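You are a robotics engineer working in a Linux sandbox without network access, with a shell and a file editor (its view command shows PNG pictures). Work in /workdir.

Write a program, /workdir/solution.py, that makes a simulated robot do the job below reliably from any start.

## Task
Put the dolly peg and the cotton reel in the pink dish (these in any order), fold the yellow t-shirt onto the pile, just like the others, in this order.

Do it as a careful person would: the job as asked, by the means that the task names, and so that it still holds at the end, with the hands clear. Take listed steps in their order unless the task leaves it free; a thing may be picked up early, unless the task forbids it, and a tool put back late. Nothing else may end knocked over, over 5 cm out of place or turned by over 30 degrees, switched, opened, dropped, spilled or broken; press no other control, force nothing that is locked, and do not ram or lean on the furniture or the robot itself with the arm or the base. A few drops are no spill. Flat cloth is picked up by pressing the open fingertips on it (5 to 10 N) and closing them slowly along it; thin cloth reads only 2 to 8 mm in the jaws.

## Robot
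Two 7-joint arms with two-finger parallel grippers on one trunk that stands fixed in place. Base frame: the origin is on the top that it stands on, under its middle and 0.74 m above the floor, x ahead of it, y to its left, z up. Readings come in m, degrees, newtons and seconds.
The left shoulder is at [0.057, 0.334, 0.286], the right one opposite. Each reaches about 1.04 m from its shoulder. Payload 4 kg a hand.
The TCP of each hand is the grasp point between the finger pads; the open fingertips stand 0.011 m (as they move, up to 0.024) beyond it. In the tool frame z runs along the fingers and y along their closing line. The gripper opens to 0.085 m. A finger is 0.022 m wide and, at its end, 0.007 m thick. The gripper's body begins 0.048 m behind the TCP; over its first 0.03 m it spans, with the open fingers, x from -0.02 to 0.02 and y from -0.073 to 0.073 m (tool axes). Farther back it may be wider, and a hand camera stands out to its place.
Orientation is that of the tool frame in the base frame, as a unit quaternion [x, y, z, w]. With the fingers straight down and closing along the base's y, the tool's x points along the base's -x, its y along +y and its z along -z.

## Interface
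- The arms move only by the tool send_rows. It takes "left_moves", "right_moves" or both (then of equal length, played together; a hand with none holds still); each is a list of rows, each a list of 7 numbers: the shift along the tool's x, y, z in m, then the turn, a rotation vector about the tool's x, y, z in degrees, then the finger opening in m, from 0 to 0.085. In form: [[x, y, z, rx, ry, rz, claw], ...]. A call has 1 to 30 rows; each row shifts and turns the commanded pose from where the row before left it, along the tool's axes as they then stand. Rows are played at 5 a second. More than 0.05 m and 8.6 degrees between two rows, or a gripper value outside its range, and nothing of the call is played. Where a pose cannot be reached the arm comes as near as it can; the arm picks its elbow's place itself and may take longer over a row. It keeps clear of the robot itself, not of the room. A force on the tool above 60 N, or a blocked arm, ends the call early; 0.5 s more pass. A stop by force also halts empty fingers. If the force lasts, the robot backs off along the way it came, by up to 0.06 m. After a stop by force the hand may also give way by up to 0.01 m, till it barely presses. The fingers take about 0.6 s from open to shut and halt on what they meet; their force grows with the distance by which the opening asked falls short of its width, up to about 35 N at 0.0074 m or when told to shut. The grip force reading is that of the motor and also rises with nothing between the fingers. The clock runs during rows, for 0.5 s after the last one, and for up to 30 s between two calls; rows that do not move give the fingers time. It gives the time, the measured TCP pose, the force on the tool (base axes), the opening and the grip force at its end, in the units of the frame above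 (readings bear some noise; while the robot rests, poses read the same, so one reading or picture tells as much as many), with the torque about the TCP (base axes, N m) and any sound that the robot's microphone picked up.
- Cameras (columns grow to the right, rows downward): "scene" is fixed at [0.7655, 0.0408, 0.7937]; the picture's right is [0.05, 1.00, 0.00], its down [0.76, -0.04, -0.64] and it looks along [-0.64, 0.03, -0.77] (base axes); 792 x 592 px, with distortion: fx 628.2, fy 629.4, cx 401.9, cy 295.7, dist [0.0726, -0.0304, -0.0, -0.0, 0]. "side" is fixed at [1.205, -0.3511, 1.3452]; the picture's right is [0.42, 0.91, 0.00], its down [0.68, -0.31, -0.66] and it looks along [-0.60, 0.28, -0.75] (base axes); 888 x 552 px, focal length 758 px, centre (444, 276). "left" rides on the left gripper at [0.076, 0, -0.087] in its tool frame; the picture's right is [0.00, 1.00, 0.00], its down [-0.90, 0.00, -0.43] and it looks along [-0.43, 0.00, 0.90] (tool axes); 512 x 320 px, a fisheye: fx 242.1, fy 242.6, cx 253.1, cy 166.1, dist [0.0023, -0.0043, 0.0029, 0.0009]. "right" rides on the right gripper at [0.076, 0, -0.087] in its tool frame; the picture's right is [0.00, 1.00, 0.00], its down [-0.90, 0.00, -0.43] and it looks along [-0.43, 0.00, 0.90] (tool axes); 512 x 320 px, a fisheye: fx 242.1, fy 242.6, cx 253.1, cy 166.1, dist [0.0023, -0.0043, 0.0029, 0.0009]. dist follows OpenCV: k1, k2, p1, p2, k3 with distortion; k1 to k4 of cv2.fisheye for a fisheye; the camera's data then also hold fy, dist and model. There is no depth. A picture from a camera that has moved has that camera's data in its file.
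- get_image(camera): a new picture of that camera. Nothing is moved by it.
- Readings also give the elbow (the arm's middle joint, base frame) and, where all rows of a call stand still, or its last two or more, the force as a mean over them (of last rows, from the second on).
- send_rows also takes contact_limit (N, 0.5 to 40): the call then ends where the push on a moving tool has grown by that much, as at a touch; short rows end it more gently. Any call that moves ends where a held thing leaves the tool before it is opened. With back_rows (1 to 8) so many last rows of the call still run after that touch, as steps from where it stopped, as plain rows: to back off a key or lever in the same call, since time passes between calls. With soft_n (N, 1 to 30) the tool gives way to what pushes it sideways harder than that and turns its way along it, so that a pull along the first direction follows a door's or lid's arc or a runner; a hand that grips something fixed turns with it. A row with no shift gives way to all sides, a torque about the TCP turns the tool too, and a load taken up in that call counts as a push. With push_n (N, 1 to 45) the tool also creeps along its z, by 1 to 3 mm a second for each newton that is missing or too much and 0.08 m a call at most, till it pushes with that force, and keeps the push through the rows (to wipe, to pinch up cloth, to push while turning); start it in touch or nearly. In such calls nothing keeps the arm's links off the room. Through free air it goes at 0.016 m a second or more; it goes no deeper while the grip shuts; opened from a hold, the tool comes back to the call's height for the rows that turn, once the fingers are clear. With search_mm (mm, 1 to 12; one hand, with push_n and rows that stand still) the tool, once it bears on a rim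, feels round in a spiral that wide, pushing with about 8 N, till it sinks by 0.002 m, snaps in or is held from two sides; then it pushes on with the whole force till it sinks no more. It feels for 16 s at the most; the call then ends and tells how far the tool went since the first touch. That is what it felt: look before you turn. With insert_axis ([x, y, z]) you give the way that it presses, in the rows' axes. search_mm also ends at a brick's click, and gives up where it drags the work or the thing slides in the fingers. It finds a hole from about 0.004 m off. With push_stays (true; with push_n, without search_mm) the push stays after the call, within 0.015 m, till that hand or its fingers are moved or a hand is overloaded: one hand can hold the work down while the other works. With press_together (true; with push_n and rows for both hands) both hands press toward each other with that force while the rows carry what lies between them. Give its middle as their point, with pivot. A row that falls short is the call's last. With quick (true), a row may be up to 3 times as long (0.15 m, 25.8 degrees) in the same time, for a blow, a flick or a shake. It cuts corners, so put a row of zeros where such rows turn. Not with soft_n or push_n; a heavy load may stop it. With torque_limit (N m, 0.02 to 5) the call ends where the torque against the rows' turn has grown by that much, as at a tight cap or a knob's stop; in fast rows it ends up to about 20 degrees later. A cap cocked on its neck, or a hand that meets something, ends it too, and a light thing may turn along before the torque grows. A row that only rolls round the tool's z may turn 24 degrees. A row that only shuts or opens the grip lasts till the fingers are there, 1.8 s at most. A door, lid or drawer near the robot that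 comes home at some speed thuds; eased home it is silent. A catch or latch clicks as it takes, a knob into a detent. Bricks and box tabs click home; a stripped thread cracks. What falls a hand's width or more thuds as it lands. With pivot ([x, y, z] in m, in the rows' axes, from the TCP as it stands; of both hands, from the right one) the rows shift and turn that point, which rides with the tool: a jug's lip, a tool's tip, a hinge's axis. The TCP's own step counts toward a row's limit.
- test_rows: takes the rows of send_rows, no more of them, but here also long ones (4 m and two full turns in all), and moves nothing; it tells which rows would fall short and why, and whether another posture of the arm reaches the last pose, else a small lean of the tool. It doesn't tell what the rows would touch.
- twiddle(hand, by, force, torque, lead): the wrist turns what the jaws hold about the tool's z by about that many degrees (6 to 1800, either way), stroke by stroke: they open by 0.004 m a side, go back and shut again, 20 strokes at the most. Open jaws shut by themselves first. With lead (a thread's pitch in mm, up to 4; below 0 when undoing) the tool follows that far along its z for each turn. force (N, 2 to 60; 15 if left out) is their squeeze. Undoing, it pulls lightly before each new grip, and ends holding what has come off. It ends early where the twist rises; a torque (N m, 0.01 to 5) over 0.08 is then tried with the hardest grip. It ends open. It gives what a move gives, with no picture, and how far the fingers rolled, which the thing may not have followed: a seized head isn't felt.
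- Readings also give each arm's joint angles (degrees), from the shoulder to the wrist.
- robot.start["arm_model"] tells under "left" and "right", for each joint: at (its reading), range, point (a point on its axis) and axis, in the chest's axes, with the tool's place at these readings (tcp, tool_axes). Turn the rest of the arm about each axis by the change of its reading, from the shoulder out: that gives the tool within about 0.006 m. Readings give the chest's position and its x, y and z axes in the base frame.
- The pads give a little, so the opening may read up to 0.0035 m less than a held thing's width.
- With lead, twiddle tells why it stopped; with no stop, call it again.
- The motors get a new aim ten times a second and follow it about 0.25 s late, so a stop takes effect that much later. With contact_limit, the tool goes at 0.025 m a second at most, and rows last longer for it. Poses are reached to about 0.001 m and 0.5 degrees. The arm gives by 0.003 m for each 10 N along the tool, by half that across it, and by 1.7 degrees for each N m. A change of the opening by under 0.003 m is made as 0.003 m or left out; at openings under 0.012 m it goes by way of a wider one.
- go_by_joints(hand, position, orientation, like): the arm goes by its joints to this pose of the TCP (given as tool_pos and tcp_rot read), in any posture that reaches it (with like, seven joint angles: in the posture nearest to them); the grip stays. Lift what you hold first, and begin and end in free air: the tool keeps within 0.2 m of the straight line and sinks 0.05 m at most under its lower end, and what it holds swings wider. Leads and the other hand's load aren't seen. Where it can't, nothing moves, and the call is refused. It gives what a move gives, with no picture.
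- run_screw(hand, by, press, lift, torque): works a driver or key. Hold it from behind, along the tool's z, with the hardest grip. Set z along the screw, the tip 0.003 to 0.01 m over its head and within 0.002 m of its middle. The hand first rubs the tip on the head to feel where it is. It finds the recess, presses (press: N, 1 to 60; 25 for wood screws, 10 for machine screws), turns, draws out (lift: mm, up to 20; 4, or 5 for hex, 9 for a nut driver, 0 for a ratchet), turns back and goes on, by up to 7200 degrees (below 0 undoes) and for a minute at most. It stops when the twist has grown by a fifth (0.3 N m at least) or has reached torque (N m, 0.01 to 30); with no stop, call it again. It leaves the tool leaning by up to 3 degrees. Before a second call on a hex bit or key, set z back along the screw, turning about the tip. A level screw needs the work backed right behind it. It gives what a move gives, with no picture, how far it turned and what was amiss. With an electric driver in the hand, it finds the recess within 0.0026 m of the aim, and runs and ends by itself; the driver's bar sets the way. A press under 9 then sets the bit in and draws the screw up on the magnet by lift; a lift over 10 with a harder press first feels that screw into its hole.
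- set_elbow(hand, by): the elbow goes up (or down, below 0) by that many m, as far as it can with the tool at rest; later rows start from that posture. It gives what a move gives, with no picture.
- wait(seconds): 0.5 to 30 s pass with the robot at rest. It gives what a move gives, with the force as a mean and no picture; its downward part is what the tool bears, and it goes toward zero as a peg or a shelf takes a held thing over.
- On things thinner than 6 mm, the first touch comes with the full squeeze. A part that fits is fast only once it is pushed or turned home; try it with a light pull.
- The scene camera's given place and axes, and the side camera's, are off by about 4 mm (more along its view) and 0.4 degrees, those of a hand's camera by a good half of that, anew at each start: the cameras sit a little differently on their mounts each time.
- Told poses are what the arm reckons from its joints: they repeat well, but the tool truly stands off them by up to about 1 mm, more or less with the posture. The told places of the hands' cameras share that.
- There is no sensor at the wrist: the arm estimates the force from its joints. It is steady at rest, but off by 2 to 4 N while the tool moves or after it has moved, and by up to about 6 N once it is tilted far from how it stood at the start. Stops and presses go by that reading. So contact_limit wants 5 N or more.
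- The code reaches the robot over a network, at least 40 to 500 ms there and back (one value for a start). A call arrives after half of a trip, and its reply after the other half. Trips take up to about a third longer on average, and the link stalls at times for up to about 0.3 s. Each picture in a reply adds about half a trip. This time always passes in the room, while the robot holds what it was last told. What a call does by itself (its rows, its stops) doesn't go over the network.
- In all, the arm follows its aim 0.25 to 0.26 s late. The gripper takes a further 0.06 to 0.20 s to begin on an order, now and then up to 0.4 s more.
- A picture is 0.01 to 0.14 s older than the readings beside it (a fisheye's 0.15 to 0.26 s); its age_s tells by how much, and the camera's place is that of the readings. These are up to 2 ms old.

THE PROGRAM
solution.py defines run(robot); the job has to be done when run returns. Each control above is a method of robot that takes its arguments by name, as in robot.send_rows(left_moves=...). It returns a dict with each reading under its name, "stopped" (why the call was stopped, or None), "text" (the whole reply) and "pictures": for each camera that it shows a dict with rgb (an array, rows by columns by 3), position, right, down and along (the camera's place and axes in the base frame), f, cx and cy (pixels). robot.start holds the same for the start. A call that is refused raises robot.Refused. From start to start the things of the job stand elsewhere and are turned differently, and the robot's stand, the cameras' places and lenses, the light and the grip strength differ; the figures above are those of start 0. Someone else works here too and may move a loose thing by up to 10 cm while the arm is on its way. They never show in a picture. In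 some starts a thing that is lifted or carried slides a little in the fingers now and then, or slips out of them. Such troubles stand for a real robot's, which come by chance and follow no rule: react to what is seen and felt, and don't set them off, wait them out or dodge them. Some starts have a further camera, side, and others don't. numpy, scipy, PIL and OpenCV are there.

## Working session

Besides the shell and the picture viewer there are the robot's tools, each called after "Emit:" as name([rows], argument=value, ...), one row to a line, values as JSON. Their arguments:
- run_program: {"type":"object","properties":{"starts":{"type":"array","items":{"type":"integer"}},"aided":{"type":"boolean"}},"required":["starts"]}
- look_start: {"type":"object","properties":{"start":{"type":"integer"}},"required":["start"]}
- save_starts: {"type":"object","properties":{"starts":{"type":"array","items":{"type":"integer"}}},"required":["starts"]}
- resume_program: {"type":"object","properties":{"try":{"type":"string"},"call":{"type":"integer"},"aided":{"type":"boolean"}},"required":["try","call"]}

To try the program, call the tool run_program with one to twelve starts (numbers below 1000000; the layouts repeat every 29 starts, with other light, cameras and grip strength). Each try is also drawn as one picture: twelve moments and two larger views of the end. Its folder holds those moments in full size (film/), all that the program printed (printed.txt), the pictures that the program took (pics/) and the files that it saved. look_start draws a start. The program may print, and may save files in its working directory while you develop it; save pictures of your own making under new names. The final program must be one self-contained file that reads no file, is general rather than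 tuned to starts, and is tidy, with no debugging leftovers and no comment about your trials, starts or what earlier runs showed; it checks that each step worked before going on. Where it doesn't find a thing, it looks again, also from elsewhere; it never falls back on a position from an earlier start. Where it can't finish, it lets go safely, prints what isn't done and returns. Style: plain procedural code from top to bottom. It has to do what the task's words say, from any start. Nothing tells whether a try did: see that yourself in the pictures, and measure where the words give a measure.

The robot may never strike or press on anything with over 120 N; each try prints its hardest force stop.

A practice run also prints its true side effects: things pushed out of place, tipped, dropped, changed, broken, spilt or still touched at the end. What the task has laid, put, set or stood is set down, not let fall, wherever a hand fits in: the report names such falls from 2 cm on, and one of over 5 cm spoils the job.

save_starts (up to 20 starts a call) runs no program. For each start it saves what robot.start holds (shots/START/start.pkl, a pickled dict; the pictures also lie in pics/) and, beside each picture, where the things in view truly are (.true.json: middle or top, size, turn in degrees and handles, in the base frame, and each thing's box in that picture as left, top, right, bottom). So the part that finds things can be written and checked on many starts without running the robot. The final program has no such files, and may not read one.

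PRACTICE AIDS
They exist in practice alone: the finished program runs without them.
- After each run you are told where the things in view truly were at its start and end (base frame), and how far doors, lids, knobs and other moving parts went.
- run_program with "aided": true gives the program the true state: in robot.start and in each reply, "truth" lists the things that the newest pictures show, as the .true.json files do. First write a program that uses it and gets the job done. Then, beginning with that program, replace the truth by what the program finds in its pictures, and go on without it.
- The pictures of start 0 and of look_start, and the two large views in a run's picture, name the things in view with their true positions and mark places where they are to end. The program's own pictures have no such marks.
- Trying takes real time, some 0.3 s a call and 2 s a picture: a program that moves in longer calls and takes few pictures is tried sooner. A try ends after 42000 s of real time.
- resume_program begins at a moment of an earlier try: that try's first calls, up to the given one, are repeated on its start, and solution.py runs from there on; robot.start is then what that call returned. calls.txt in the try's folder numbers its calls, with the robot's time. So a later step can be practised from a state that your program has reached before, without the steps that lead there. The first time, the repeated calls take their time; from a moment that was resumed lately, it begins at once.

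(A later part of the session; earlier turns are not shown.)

```bash
cd /workdir; cat sol/4_cloth.py
```

```text
# ---------------------------------------------------------------- handling cloth

PINCH = 0.04  # opening with which the fingertips are pressed on the cloth
TIME_ALLOWED = 750  # no new attempt at spreading the shirt begins after so many seconds


def settle(choices, extras):
    """For each hand the least strained of its poses, given the other's; and their cost."""
    poses = {hand: easiest(hand, choices[hand], raised(rest_pose(OTHER[hand]), 9), extras)[0] for hand in choices}
    costs = {}
    for hand in [*choices] * 2:
        poses[hand], costs[hand] = easiest(hand, choices[hand], poses[OTHER[hand]], extras)
    return poses, sum(costs.values())


def plan_pair(spots, heading, routes, orders, skews=(0,), splay=0, tilt=(0, 0)):
    """Cost and poses for both hands to pinch two spots, and their ways from there.

    A route lists places, each with the hand's turn by then. The two pinches are turned apart by
    the splay and each may be askew by one of the skews (degrees), which the hand undoes as it
    rises. A tilt makes one fingertip bear first.
    """
    skew, pitch = (grid.ravel() for grid in np.meshgrid(np.radians(skews), PITCHES))
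    starts = []
    for hands in orders:
        for flips in ((0, 0), (0, 1), (1, 0), (1, 1)):
            choices, square = {}, {}
            for hand, spot, flip, apart in zip(hands, spots, flips, np.radians([-splay, splay])):
                outward = bearing(spot[:2] - SHOULDER[hand][:2])
                roll = wrap(heading - outward, np.pi)
                square[hand] = outward + roll - flip * np.pi * np.sign(roll)
                headings = square[hand] + apart + skew
                ahead, closing = unit(headings).T, unit(headings + np.pi / 2).T
                lean = pitch[:, None] * ahead + np.linalg.norm(tilt) * np.sign(closing @ tilt)[:, None] * closing
                choices[hand] = np.c_[np.tile(spot, (len(skew), 1)), headings, lean]
            takes, cost = settle(choices, 0.8 * skew ** 2)
            ways = {hand: np.array(route) for hand, route in zip(hands, routes)}
            for hand, way in ways.items():
                risen = np.minimum(np.maximum.accumulate(way[:, 2]) / 0.2, 1)
                way[:, 3] += takes[hand][3] + risen * (square[hand] - takes[hand][3])
            starts.append((cost + 0.02 * sum((takes[hand][3] - now[hand][3]) ** 2 for hand in hands), takes, ways))
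    best = (np.inf,)
    for cost, takes, ways in sorted(starts, key=lambda entry: entry[0]):
        if cost < best[0]:
            tracks = plan({hand: [(target, None) for target in way] for hand, way in ways.items()}, takes)
            cost += max(sum(strain(hand, tracks[hand][k, :6], tracks[OTHER[hand]][k, :6])[0] for hand in HANDS)
                        for k in range(len(tracks["left"])))
            cost += 0.3 * sum((tracks[hand][-1, 4:6] ** 2).sum() for hand in HANDS)
            best = min(best, (cost, takes, ways), key=lambda entry: entry[0])
    log('pair %.2f' % best[0], *[f'{h} {best[1][h]} -> {best[2][h][-1]}' for h in best[1]])
    return best


def out_of_way(hand, points):
    """A pose for a free hand, near its rest pose but well to the side of some points."""
    poses = np.array([rest_pose(hand) + [x, SIDE[hand] * y, 0, SIDE[hand] * y, 0, 0]
                      for x in (-0.04, 0, 0.08) for y in np.arange(0, 0.5, 0.04)])
    gaps = poses[:, None, :2] - np.array(points)
    gaps = np.hypot(0.5 * gaps[..., 0], np.maximum(SIDE[hand] * gaps[..., 1], 0)).min(axis=1)
    wish = 20 * np.maximum(0.38 - gaps, 0) ** 2 + 0.3 * np.linalg.norm(poses - rest_pose(hand), axis=1)
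    return easiest(hand, poses, raised(rest_pose(OTHER[hand]), 9), wish)[0]


def backed(pose, height):
    """A pose drawn back along its fingers to a height."""
    axis = rotation(pose).apply([0, 0, 1])[0]
    return np.r_[pose[:3] + axis * (height - pose[2]) / axis[2], pose[3:]]


def holding(hands):
    return all(now["grip"][hand] == 0 and width_in(hand) > 0.001 for hand in hands)


def pinch(robot, poses, opening=PINCH):
    """Press the open fingertips on the cloth and shut them, farther in after a miss; true if all have some."""
    for _ in range(3):
        move(robot, {hand: [(at_height(now[hand], max(now[hand][2], 0.04)), None), (raised(pose, 0.085), opening),
                            (raised(pose, 0.011 * np.linalg.norm(pose[4:])), opening)] for hand, pose in poses.items()})
        set_grip(robot, {hand: opening * np.array([1, 0.75, 0.5, 0]) for hand in poses}, push_n=8)
        poses = {hand: pose + [*(0.012 * unit(bearing(now["cloth"] - pose[:2]))), 0, 0, 0, 0]
                 for hand, pose in poses.items() if width_in(hand) < 0.0015}
        if not poses:
            return True
    return False


def let_go(robot, hands, sweep=(0, 0)):
    """Open the fingers where they are, brush them along by a sweep and draw them back."""
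    set_grip(robot, {hand: [0.03] for hand in hands})
    swept = {hand: now[hand] + [*sweep, 0, 0, 0, 0] for hand in hands}
    clear = {hand: backed(pose, pose[2] + 0.04) for hand, pose in swept.items()}
    move(robot, {hand: [(swept[hand], None), (clear[hand], None), (raised(clear[hand], 0.07), None)] for hand in hands})


def carry(robot, ways, pace=0.045):
    """Take held cloth along ways of bare targets; true if it is still held at their ends."""
    held = [hand for hand in ways if holding([hand])]
    move(robot, {hand: [(target, None) for target in way] for hand, way in ways.items()}, pace)
    return not now["reply"]["stopped"] and holding(held)


def lay_down(robot, ways, pace, sweep):
    """Carry cloth to the ends of the ways and let go, brushing the pinched edge onward."""
    if not carry(robot, ways, pace):
        return False
    show(robot, 'down')
    let_go(robot, HANDS, sweep * unit(bearing(sum(way[-1] - way[-2] for way in ways.values()))))
    return True


def put_down(robot):
    """After a mishap, trail whatever is still held onto the table and let go of it."""
    held = [hand for hand in HANDS if holding([hand])]
    x, y = now["work"]
    if any(now[hand][2] > 0.1 for hand in held):
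        ys = {hand: np.clip(now[hand][1], y - 0.2, y + 0.2) for hand in held}
        carry(robot, {hand: [at_height(now[hand][:3], 0.56), [x + 0.17, ys[hand], 0.56], [x + 0.17, ys[hand], 0.42],
                             [x - 0.09, ys[hand], 0.03]] for hand in held})
    low = [hand for hand in HANDS if hand in held or now[hand][2] < 0.1]
    if low:
        let_go(robot, low)


# ---------------------------------------------------------------- seeing the shirt

# Half the flat shirt, across from its middle and down from its shoulders.
HALF = np.array([(0, 0.018), (0.05, 0), (0.146, 0.022), (0.255, 0.076), (0.215, 0.166), (0.15, 0.14), (0.15, 0.42)])
FOLD = 0.087  # the side folds lie this far from the middle
ONE_SIDE_FOLDED = np.r_[[(-0.05, 0)], HALF, [(0.1, 0.42), (-FOLD, 0.42), (-FOLD, 0.008)]]
HUNG_BY_SLEEVES = np.array([(0.23, 0), (0.22, 0.045), (0.155, 0.075), (0.155, 0.32)])


def cloth_in(pictures, centre, height=0.005):
    """The view from above around a centre, pieced from pictures, and the shirt's mask in it."""
    view = from_above(pictures[0], centre, 0.44, height, 0.002)
    for picture in pictures[1:]:
        more, missing = from_above(picture, centre, 0.44, height, 0.002), ~view["seen"]
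        for key in ("rgb", "hsv", "known", "seen"):
            view[key][missing] = more[key][missing]
    parts = blobs(view, grown(view, grown(view, coloured(view, "yellow"), -0.004), 0.004), 0.004)
    mask = np.zeros(view["known"].shape, np.uint8)
    for part in parts:
        cv2.drawContours(mask, [rim_of(part)], 0, 1, -1)
    if parts:
        now["cloth"] = view["xy"][parts[0]].mean(axis=0)
    return view, mask > 0


def rim_of(mask):
    return max(cv2.findContours(mask.astype(np.uint8), cv2.RETR_EXTERNAL, cv2.CHAIN_APPROX_NONE)[0], key=len)


def look_over(robot, centre, height, level=0.005):
    """The view from above and the shirt's mask, from as many places as it takes to show all of it."""
    pictures, aim = [], np.array(centre)
    for _ in range(3):
        hand = nearest_hand(aim)
        aside = out_of_way(OTHER[hand], [aim])
        move(robot, {hand: [(look_pose(hand, aim, height, aside)[0], 0.0)], OTHER[hand]: [(aside, 0.0)]})
        unwind(robot)
        pictures.append(take_picture(robot, hand))
        view, mask = cloth_in(pictures, centre, level)
        cut = grown(view, mask, 0.008) & ~view["seen"]
        if cut.sum() < 15:
            break
        aim = (aim + view["xy"][cut].mean(axis=0)) / 2
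    return view, mask


def corner_of(view, mask, direction, inset):
    """A spot just inside the mask's farthest point in a direction, and the corner's direction."""
    points = view["xy"][mask]
    tip = points[np.argmax(points @ direction)]
    outward = bearing(tip - points[np.linalg.norm(points - tip, axis=1) < 0.045].mean(axis=0))
    return tip - inset * unit(outward), outward


def farthest_corner(view, mask, start):
    points = view["xy"][mask] - start
    return corner_of(view, mask, unit(bearing(points[np.argmax(np.linalg.norm(points, axis=1))])), 0.024)


def notch_of(view, mask):
    """A spot just inside the deepest notch of a heap, where its layers part."""
    outline = rim_of(mask)
    hull = cv2.convexHull(outline)
    column, row = max(outline[:, 0], key=lambda point: cv2.pointPolygonTest(hull, point.astype(float), True))
    outward = bearing(view["xy"][row, column] - view["xy"][mask].mean(axis=0))
    return view["xy"][row, column] - V["notch"] * unit(outward), outward


def side_spots(view, mask, frame, far, corners):
    """The spots to pinch the sleeve and the hem corner that are expected at two places, or None."""
    spots = []
    for corner, direction, reach, inset in zip(corners, ((0.94, -0.34), (0.6, 0.8)), (0.09, 0.15), (0.026, 0.022)):
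        close = mask & (np.linalg.norm(view["xy"] - place(frame, corner * far), axis=-1) < reach)
        close &= view["xy"][..., 0] < now["table"][1][0] - 0.006
        if not close.any():
            return None
        spots.append(corner_of(view, close, place((0, frame[1]), direction * far), inset)[0])
    return np.array(spots) if np.linalg.norm(spots[0] - spots[1]) > 0.21 else None


def find_side(view, mask, near):
    """How well the shirt's far side lies spread out, its frame and the spots to pinch its sleeve and hem; or None.

    The collar is looked for on the left if near is 1, and on the right if it is -1.
    """
    coarse = {key: value if key == "cell" else value[::2, ::2] for key, value in view.items()}
    coarse["cell"] *= 2
    far = np.array([-near, 1])
    outline = np.insert(ONE_SIDE_FOLDED, 7, (0.15, 0.3), axis=0) * far
    frame, _ = match(coarse, mask[::2, ::2], outline, np.radians(np.arange(-78, 79, 6) - near * 90), 8)
    frame, fit = match(view, mask, outline, frame[1] + np.radians(np.arange(-4, 4.1, 1)), 8)
    armpit = painted(view, place(frame, np.array([(0.16, 0.155), (0.21, 0.178), (0.16, 0.3)]) * far))
    covered = (armpit & mask).sum() / max(armpit.sum(), 1)
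    spots = side_spots(view, mask, frame, far, HALF[[3, 6]])
    if spots is not None: show(robot0(), 'side %d %.2f %.2f %.3f' % (near, fit, covered, np.linalg.norm(spots[0] - spots[1])), view, mask, place(frame, ONE_SIDE_FOLDED * far), spots, cam=near == 1)
    return None if spots is None or fit < (0.535 if covered < 0.25 else 0.6) else (fit, near, frame, spots)


def find_hung_by_sleeves(view, mask, near):
    """The frame of a shirt that was laid down by both sleeves, and the spots to pinch one side (None if it was not)."""
    outline = np.r_[HUNG_BY_SLEEVES, HUNG_BY_SLEEVES[::-1] * [-1, 1]]
    frame, fit = match(view, mask, outline, np.radians(np.arange(-15, 16, 3)))
    spots = side_spots(view, mask, frame, np.array([-near, 1]), HUNG_BY_SLEEVES[[0, 3]])
    if fit > 0.75: show(robot0(), 'tee %.2f' % fit, view, mask, place(frame, outline), spots, cam=False)
    return frame, spots if fit > V["tee"] else None


def folded_edge(view, mask, frame, sign):
    """How far from the shirt's middle its folded side runs, at the shoulders and at the hem."""
    across, along = (local(frame, view["xy"][mask]) * [-sign, 1]).T
    marks = np.arange(0.04, 0.39, 0.02)
    return np.polyval(np.polyfit(marks, [across[np.abs(along - mark) < 0.005].max(initial=0) for mark in marks], 1), [0, 0.42])


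def face_up(view, mask):
    """Whether the print on the shirt's chest shows."""
    return (coloured(view, "blue") & grown(view, mask, 0.01)).sum() * view["cell"] ** 2 > 0.0003


# ---------------------------------------------------------------- spreading the shirt

def choose_work_place():
    """Keep where the shirt's middle will lie, and the hands for its collar end and its hem."""
    low, high = now["table"]
    side = np.sign(now["pile"][0][1] - (low[1] + high[1]) / 2)
    y = side * min(0.02, (side * place(now["pile"], rectangle(PILE_SIZE))[:, 1]).min() - 0.255)
    if abs(y) > 0.2:
        y = np.sign(y) * max(abs(y), 0.36)  # the near sleeve has to pass the arm's base
    now["work"] = np.array([np.clip(high[0] - 0.258, 0.21 if abs(y) < 0.08 else 0.25, 0.27), y])
    now["hands"] = HANDS if y > -0.2 else HANDS[::-1]


def hang_and_lay(ends):
    """Routes that hang the shirt up in front of the table and draw it inward, to two places."""
    front = now["table"][1][0]
    out = min(front + 0.1, now["room"][1][0] - 0.07)
    low = 0.5 if out < front + 0.05 else 0.3
    routes = []
    for x, y in ends:
        drop = x - ends[:, 0].min()
        routes.append([[front - 0.12, y, 0.56 - drop], [out, y, 0.56 - drop], [out, y, low - drop],
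                       [0.4 * out + 0.6 * ends[:, 0].min() + 0.7 * drop, y, 0.2 - 0.7 * drop], [x, y, 0.02]])
    return routes


def trail(robot, spot, outward, height):
    """Hang the shirt from a spot and trail its end on the table; gives its far corner, or None."""
    (first, second), (x, y) = now["hands"], now["work"]
    side = SIDE[first]
    start, end = np.array([[x + 0.08, y - side * 0.22], [x + 0.08, y + side * 0.28]])
    aside = out_of_way(second, [spot, start])
    height += PILE_TOP * (gap_to(now["pile"], PACKET_SIZE, spot) < 0.02)
    pose, _ = easiest(first, level_poses([*spot, height], outward + np.radians([-30, -15, 0, 15, 30])), aside)
    move(robot, {first: [(at_height(now[first], max(now[first][2], 0.2)), None)], second: [(aside, None)]})
    unwind(robot)
    way = [[*spot, 0.15], [*(0.6 * spot + 0.4 * start), 0.42], [*start, 0.56], [*end, 0.2]]
    if not (pinch(robot, {first: pose}) and carry(robot, {first: way})):
        return None
    view, mask = cloth_in([look_at(robot, second, start + [0, side * 0.19], 0.4)], now["work"], 0.01)
    mask &= side * (end[1] - view["xy"][..., 1]) > 0.05
    if mask.any(): show(robot, 'trail %.3f' % np.linalg.norm(farthest_corner(view, mask, now[first][:2])[0] - now[first][:2]), view, mask, spots=[farthest_corner(view, mask, now[first][:2])[0], now[first][:2]])
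    return farthest_corner(view, mask, now[first][:2]) if mask.any() else None


def draw_out(robot, spot, outward, height, trails):
    """Trail the shirt from a spot, then from its far corner; take that end's far corner too and lay it down."""
    (first, second), (x, y) = now["hands"], now["work"]
    corner = trail(robot, spot, outward, height)
    if corner and trails > 1:
        carry(robot, {first: [[*(now[first][:2] + [0, SIDE[first] * 0.02]), 0.03]]})
        let_go(robot, [first])
        corner = trail(robot, *corner, 0.01)
    if corner is None:
        return
    pose, _ = easiest(second, level_poses([*corner[0], 0.008], corner[1] + np.radians([-20, 0, 20])))
    if pinch(robot, {second: pose}):
        span = min(np.linalg.norm(now[first][:2] - now[second][:2]) + 0.3 * now[first][2] - 0.02, 0.45)
        routes = hang_and_lay(np.array([[max(x - 0.09, 0.15), y + SIDE[hand] * span / 2] for hand in HANDS]))
        carry(robot, {hand: [raised(now[hand][:3], 0.09), *route] for hand, route in zip(HANDS, routes)})


def fold_over(frame, sign, grips):
    """Routes that lay a side of the shirt over its middle, for fingertips at two places on it."""
    return [[[*place(frame, [sign * (FOLD + 0.005), along]), max(0.9 * (across - FOLD), 0.01) + 0.008],
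             [*place(frame, [sign * (2 * FOLD - across), along]), 0.018]] for across, along in grips]


def lay_flat(robot, angle, spots, sleeve):
    """Hang the shirt by its far sleeve and hem corner, lay it flat the other way up and fold that side in."""
    near, (x, y) = SIDE[now["hands"][0]], now["work"]
    grips = np.array([(np.clip(sleeve - 0.013, 0.165, V["sleeve"]), 0.085), V["hem"]])
    goal = (np.array([x, y + near * 0.21]), -near * np.pi / 2)
    turn = wrap(goal[1] - angle)
    routes = [[[*spot, 0.1, 0]] + [[*point, turn] for point in lay + fold] for spot, lay, fold in
              zip(spots, hang_and_lay(place(goal, grips * [near, 1])), fold_over(goal, near, grips))]
    _, takes, ways = plan_pair(np.c_[spots, [0.008] * 2], angle, routes, [now["hands"]])
    log('grips', grips.ravel(), 'goal', goal)
    if pinch(robot, takes) and carry(robot, {hand: way[:4] for hand, way in ways.items()}):
        if carry(robot, {hand: way[4:-2] for hand, way in ways.items()}):
            show(robot, 'laid')
            lay_down(robot, {hand: way[-2:] for hand, way in ways.items()}, 0.03, V["sweep1"])


# ---------------------------------------------------------------- folding

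def time_left():
    return now["reply"]["time"] < TIME_ALLOWED


def fold_far_side(robot, frame, spots, edge):
    """Draw the shirt outward by its open side and fold that in, abreast of the other fold."""
    far = -SIDE[now["hands"][0]]
    ends = place(frame, [[far * (FOLD - edge[0]), 0], [far * min(FOLD - edge[1], 0), 0.42]])
    frame = (ends[0], bearing(ends[1] - ends[0]))
    grips = local(frame, spots) * [far, 1] - np.c_[V["gather2"], (0, 0)]
    shift = max(min(now["table"][1][0] - 0.17, 0.33) - ends[:, 0].mean(), 0.03)
    goal = (frame[0] + [shift, 0], frame[1])
    routes = [[[*point, 0] for point in ([*spot, 0.018], [*place(goal, grip * [far, 1]), 0.018], *fold)]
              for spot, grip, fold in zip(spots, grips, fold_over(goal, far, grips))]
    _, takes, ways = plan_pair(np.c_[spots, [0.008] * 2], frame[1], routes, [now["hands"]])
    now["shirt"] = (place(goal, [0, 0.21]), goal[1])
    return pinch(robot, takes) and lay_down(robot, ways, 0.035, V["sweep1"])


def fold_sides(robot, view, mask):
    """Spread the shirt face down, as often as it takes, and fold both its sides in."""
    central = abs(now["work"][1]) < 0.15  # there the shirt may lie either way round
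    while mask.any() and time_left():
        middle = view["xy"][mask].mean(axis=0)
        corner, outward = farthest_corner(view, mask, middle)
        heaped = np.linalg.norm(corner - middle) < 0.125
        sides = [] if heaped else [side for side in (find_side(view, mask, near) for near in (1, -1)) if side]
        _, near, frame, spots = max(sides, key=lambda side: side[0], default=[None] * 4)
        if sides and central:
            now["hands"] = HANDS[::near]
        if not sides and not heaped:
            frame, spots = find_hung_by_sleeves(view, mask, SIDE[now["hands"][0]])
        if heaped:
            draw_out(robot, *notch_of(view, mask), 0.018, 2)
        elif spots is None:
            draw_out(robot, corner, outward, 0.012, 2)
        elif near != SIDE[now["hands"][0]] and not central:
            draw_out(robot, spots[0], bearing(spots[0] - middle), 0.012, 1)
        elif not sides:
            lay_flat(robot, frame[1], spots, HALF[3, 0])
        else:
            edge = folded_edge(view, mask, frame, -near)
            whole = overlap(view, mask, place(frame, ONE_SIDE_FOLDED * [-near, 1]))
            log('LOOK whole %.2f up %d edge %.3f %.3f' % (whole, face_up(view, mask), *edge), (local(frame, spots) * [-near, 1]).ravel(), np.degrees(frame[1]))
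            if whole < V["whole"] or face_up(view, mask) or (np.abs(edge - FOLD) > V["edge"]).any():
                lay_flat(robot, frame[1], spots, -near * local(frame, spots[0])[0])
            elif fold_far_side(robot, frame, spots, edge):
                return True
        put_down(robot)
        view, mask = look_over(robot, now["work"] + [0.06, 0], 0.52)
    return False


def measure(view, mask, like):
    """Frame at the middle of a folded shirt, turned about like another, its size and how square it is."""
    points = view["xy"][mask]
    angle = like[1] + wrap(box_of(points)[0][1] - like[1], np.pi / 2)
    low, high = np.percentile(local((0, angle), points), [0.5, 99.5], axis=0)
    return (place((0, angle), (low + high) / 2), angle), high - low, len(points) * view["cell"] ** 2 / np.prod(high - low)


def look_at_folded(robot, height, level, lengths):
    """The points and the size of the partly folded shirt if it is square and of such a length, else None."""
    view, mask = look_over(robot, now["shirt"][0], height, level)
    if not mask.any():
        return None
    now["shirt"], size, fill = measure(view, mask, now["shirt"])
    show(robot, 'folded %.3f %.3f %.2f' % (*size, fill), view, mask, place(now["shirt"], rectangle(size)))
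    if fill > 0.8 and 0.15 < size[0] < V["wide"] and lengths[0] < size[1] < lengths[1]:
        return view["xy"][mask], size
    return None


def fold_in_half(robot):
    """Draw the strip within reach of both hands and lay its hem just short of its collar end."""
    for _ in range(3):
        strip = look_at_folded(robot, 0.5, 0.008, (0.37, 0.46))
        if strip is None:
            return False
        box, (width, length) = now["shirt"], strip[1]
        across, along = local(box, strip[0]).T
        sides = np.percentile(across[np.abs(along - length / 2 + 0.03) < 0.015], [1, 99]) + [V["hemin"], -V["hemin"]]
        spots = [(side, along[np.abs(across - side) < 0.012].max() - 0.024) for side in sides]
        aside, pull = abs(place(box, [0, -length / 2])[1]), 0
        while aside - pull > 0.335 or aside - pull > V["aside"] and gap_to(
                now["pile"], PACKET_SIZE, place(box, [(side, pull + 0.03) for side in (-0.09, 0, 0.09)])).min() > 0.015:
            pull += 0.01
        middle = np.percentile(across[along < 0.06 - length / 2], [1, 99]).mean()
        routes = []
        for sign, spot in zip((-1, 1), spots):
            start = np.add(spot, [0, pull])
            goal = np.array([middle + sign * V["hemspan"], pull - length / 2 + V["short"]])
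            route = [(*spot, 0.075), (*start, 0.075)] if pull else [(*(spot - np.array([0, 0.01])), 0.025)]
            route += [(*(start + share * (goal - start)), height)
                      for share, height in ((0.25, 0.12), (0.5, 0.155), (0.75, 0.115), (1, 0.024))]
            routes.append([[*place(box, step[:2]), step[2], 0] for step in route])
        _, takes, ways = plan_pair(np.c_[place(box, spots), [0.01] * 2], box[1] + np.pi / 2, routes,
                                   [HANDS, HANDS[::-1]], (-30, -15, 0, 15, 30))
        if pinch(robot, takes) and lay_down(robot, ways, 0.035, V["sweep2"]):
            now["shirt"] = (place(box, [0, pull - length / 4]), box[1])
            return True
        put_down(robot)
    return False


def routes_to_pile(box, length, grip, hands_apart):
    """Routes that lift the folded shirt by its collar end and draw it onto the pile, collar up."""
    pile, hang = now["pile"], length - grip - V["open"] / 2
    turn, top = wrap(pile[1] + np.pi - box[1]), PILE_TOP + hang + 0.07
    steps = [(place(box, [0, grip - length / 2 + along]), height, 0) for along, height in ((0.03, 0.05), (0.075, 0.085))]
    begin, first, last = place(box, [0, length / 2 - 0.02]), PACKET_SIZE[1] / 2 + 0.03, length / 2 - hang + V["back"]
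    steps += [(begin + share * (place(pile, [0, first]) - begin), top, turn * min(1.5 * share, 1))
              for share in np.linspace(0, 1, 7)]
    steps += [(place(pile, [0, first + share * (last - first)]), PILE_TOP + V["endz"] + rise * (hang - 0.025), turn)
              for share, rise in ((0, 1), (0.37, 0.85), (0.68, 0.55), (0.9, 0.17), (1, 0))]
    return [[[*place((point, box[1] + by), [sign * hands_apart / 2, 0]), height, by] for point, height, by in steps]
            for sign in (-1, 1)]


def put_on_pile(robot):
    """Pinch both halves at the corners of the collar end and lay the shirt on the pile."""
    for grip, inset, splay, tilt in V["grips"]:
        packet = look_at_folded(robot, 0.42, 0.015, (0.185, 0.26))
        if packet is None:
            return False
        box, (width, length) = now["shirt"], packet[1]
        across, along = local(box, packet[0]).T
        sides = np.percentile(across[along < 0.05 - length / 2], [1, 99]) + [inset, -inset]
        spots = np.array([(side, along[np.abs(across - side) < 0.01].min() + grip) for side in sides])
        log('spots', spots.ravel(), width, length)
        routes = routes_to_pile((place(box, [sides.mean(), 0]), box[1]), length, spots[:, 1].mean() + length / 2,
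                                sides[1] - sides[0])
        _, takes, ways = plan_pair(np.c_[place(box, spots), [0.012] * 2], box[1] + np.pi / 2, routes,
                                   [HANDS, HANDS[::-1]], range(-30, 31, 10), splay, tilt * unit(box[1]))
        if pinch(robot, takes, V["open"]) and carry(robot, {hand: way[:2] for hand, way in ways.items()}, 0.03):
            view, mask = cloth_in([take_picture(robot, hand) for hand in HANDS], box[0])
            bare = ((place(box, [0, 0.025 - length / 2]), box[1]), (width, 0.04))
            under = view["known"] & (gap_to(*bare, view["xy"]) < 0)
            show(robot, 'lifted %d %d' % ((mask & under).sum(), under.sum()), view, mask, place(bare[0], rectangle(bare[1])))
            if (mask & under).sum() <= V["left"] * under.sum():
                if not carry(robot, {hand: way[2:-5] for hand, way in ways.items()}, 0.035): return False
                show(robot, 'over')
                return lay_down(robot, {hand: way[-5:] for hand, way in ways.items()}, 0.025, V["sweep3"])
            lay_down(robot, {hand: [way[0][:3], at_height(takes[hand], 0.024)[:3]] for hand, way in ways.items()}, 0.03, 0.02)
        put_down(robot)
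    return False


def lies_neatly(robot):
    """Whether the shirt lies on the pile with its edges on the pile's."""
    view, mask = look_over(robot, now["pile"][0], 0.42, PILE_TOP + 0.012)
    if not mask.any():
        return False
    box, size, fill = measure(view, mask, now["pile"])
    low, high = np.percentile(local(now["pile"], view["xy"][mask]), [0.3, 99.7], axis=0)
    off = np.array([-low, high]) - np.array(PACKET_SIZE) / 2
    show(robot, 'end %.3f %.3f %.2f' % (*size, fill), view, mask, place(now['pile'], rectangle(PACKET_SIZE)))
    log('END', off.ravel(), np.degrees(box[1] - now['pile'][1]))
    return fill > 0.85 and np.abs(off).max() < V["off"] and np.abs(size - PACKET_SIZE).max() < V["off"]
```

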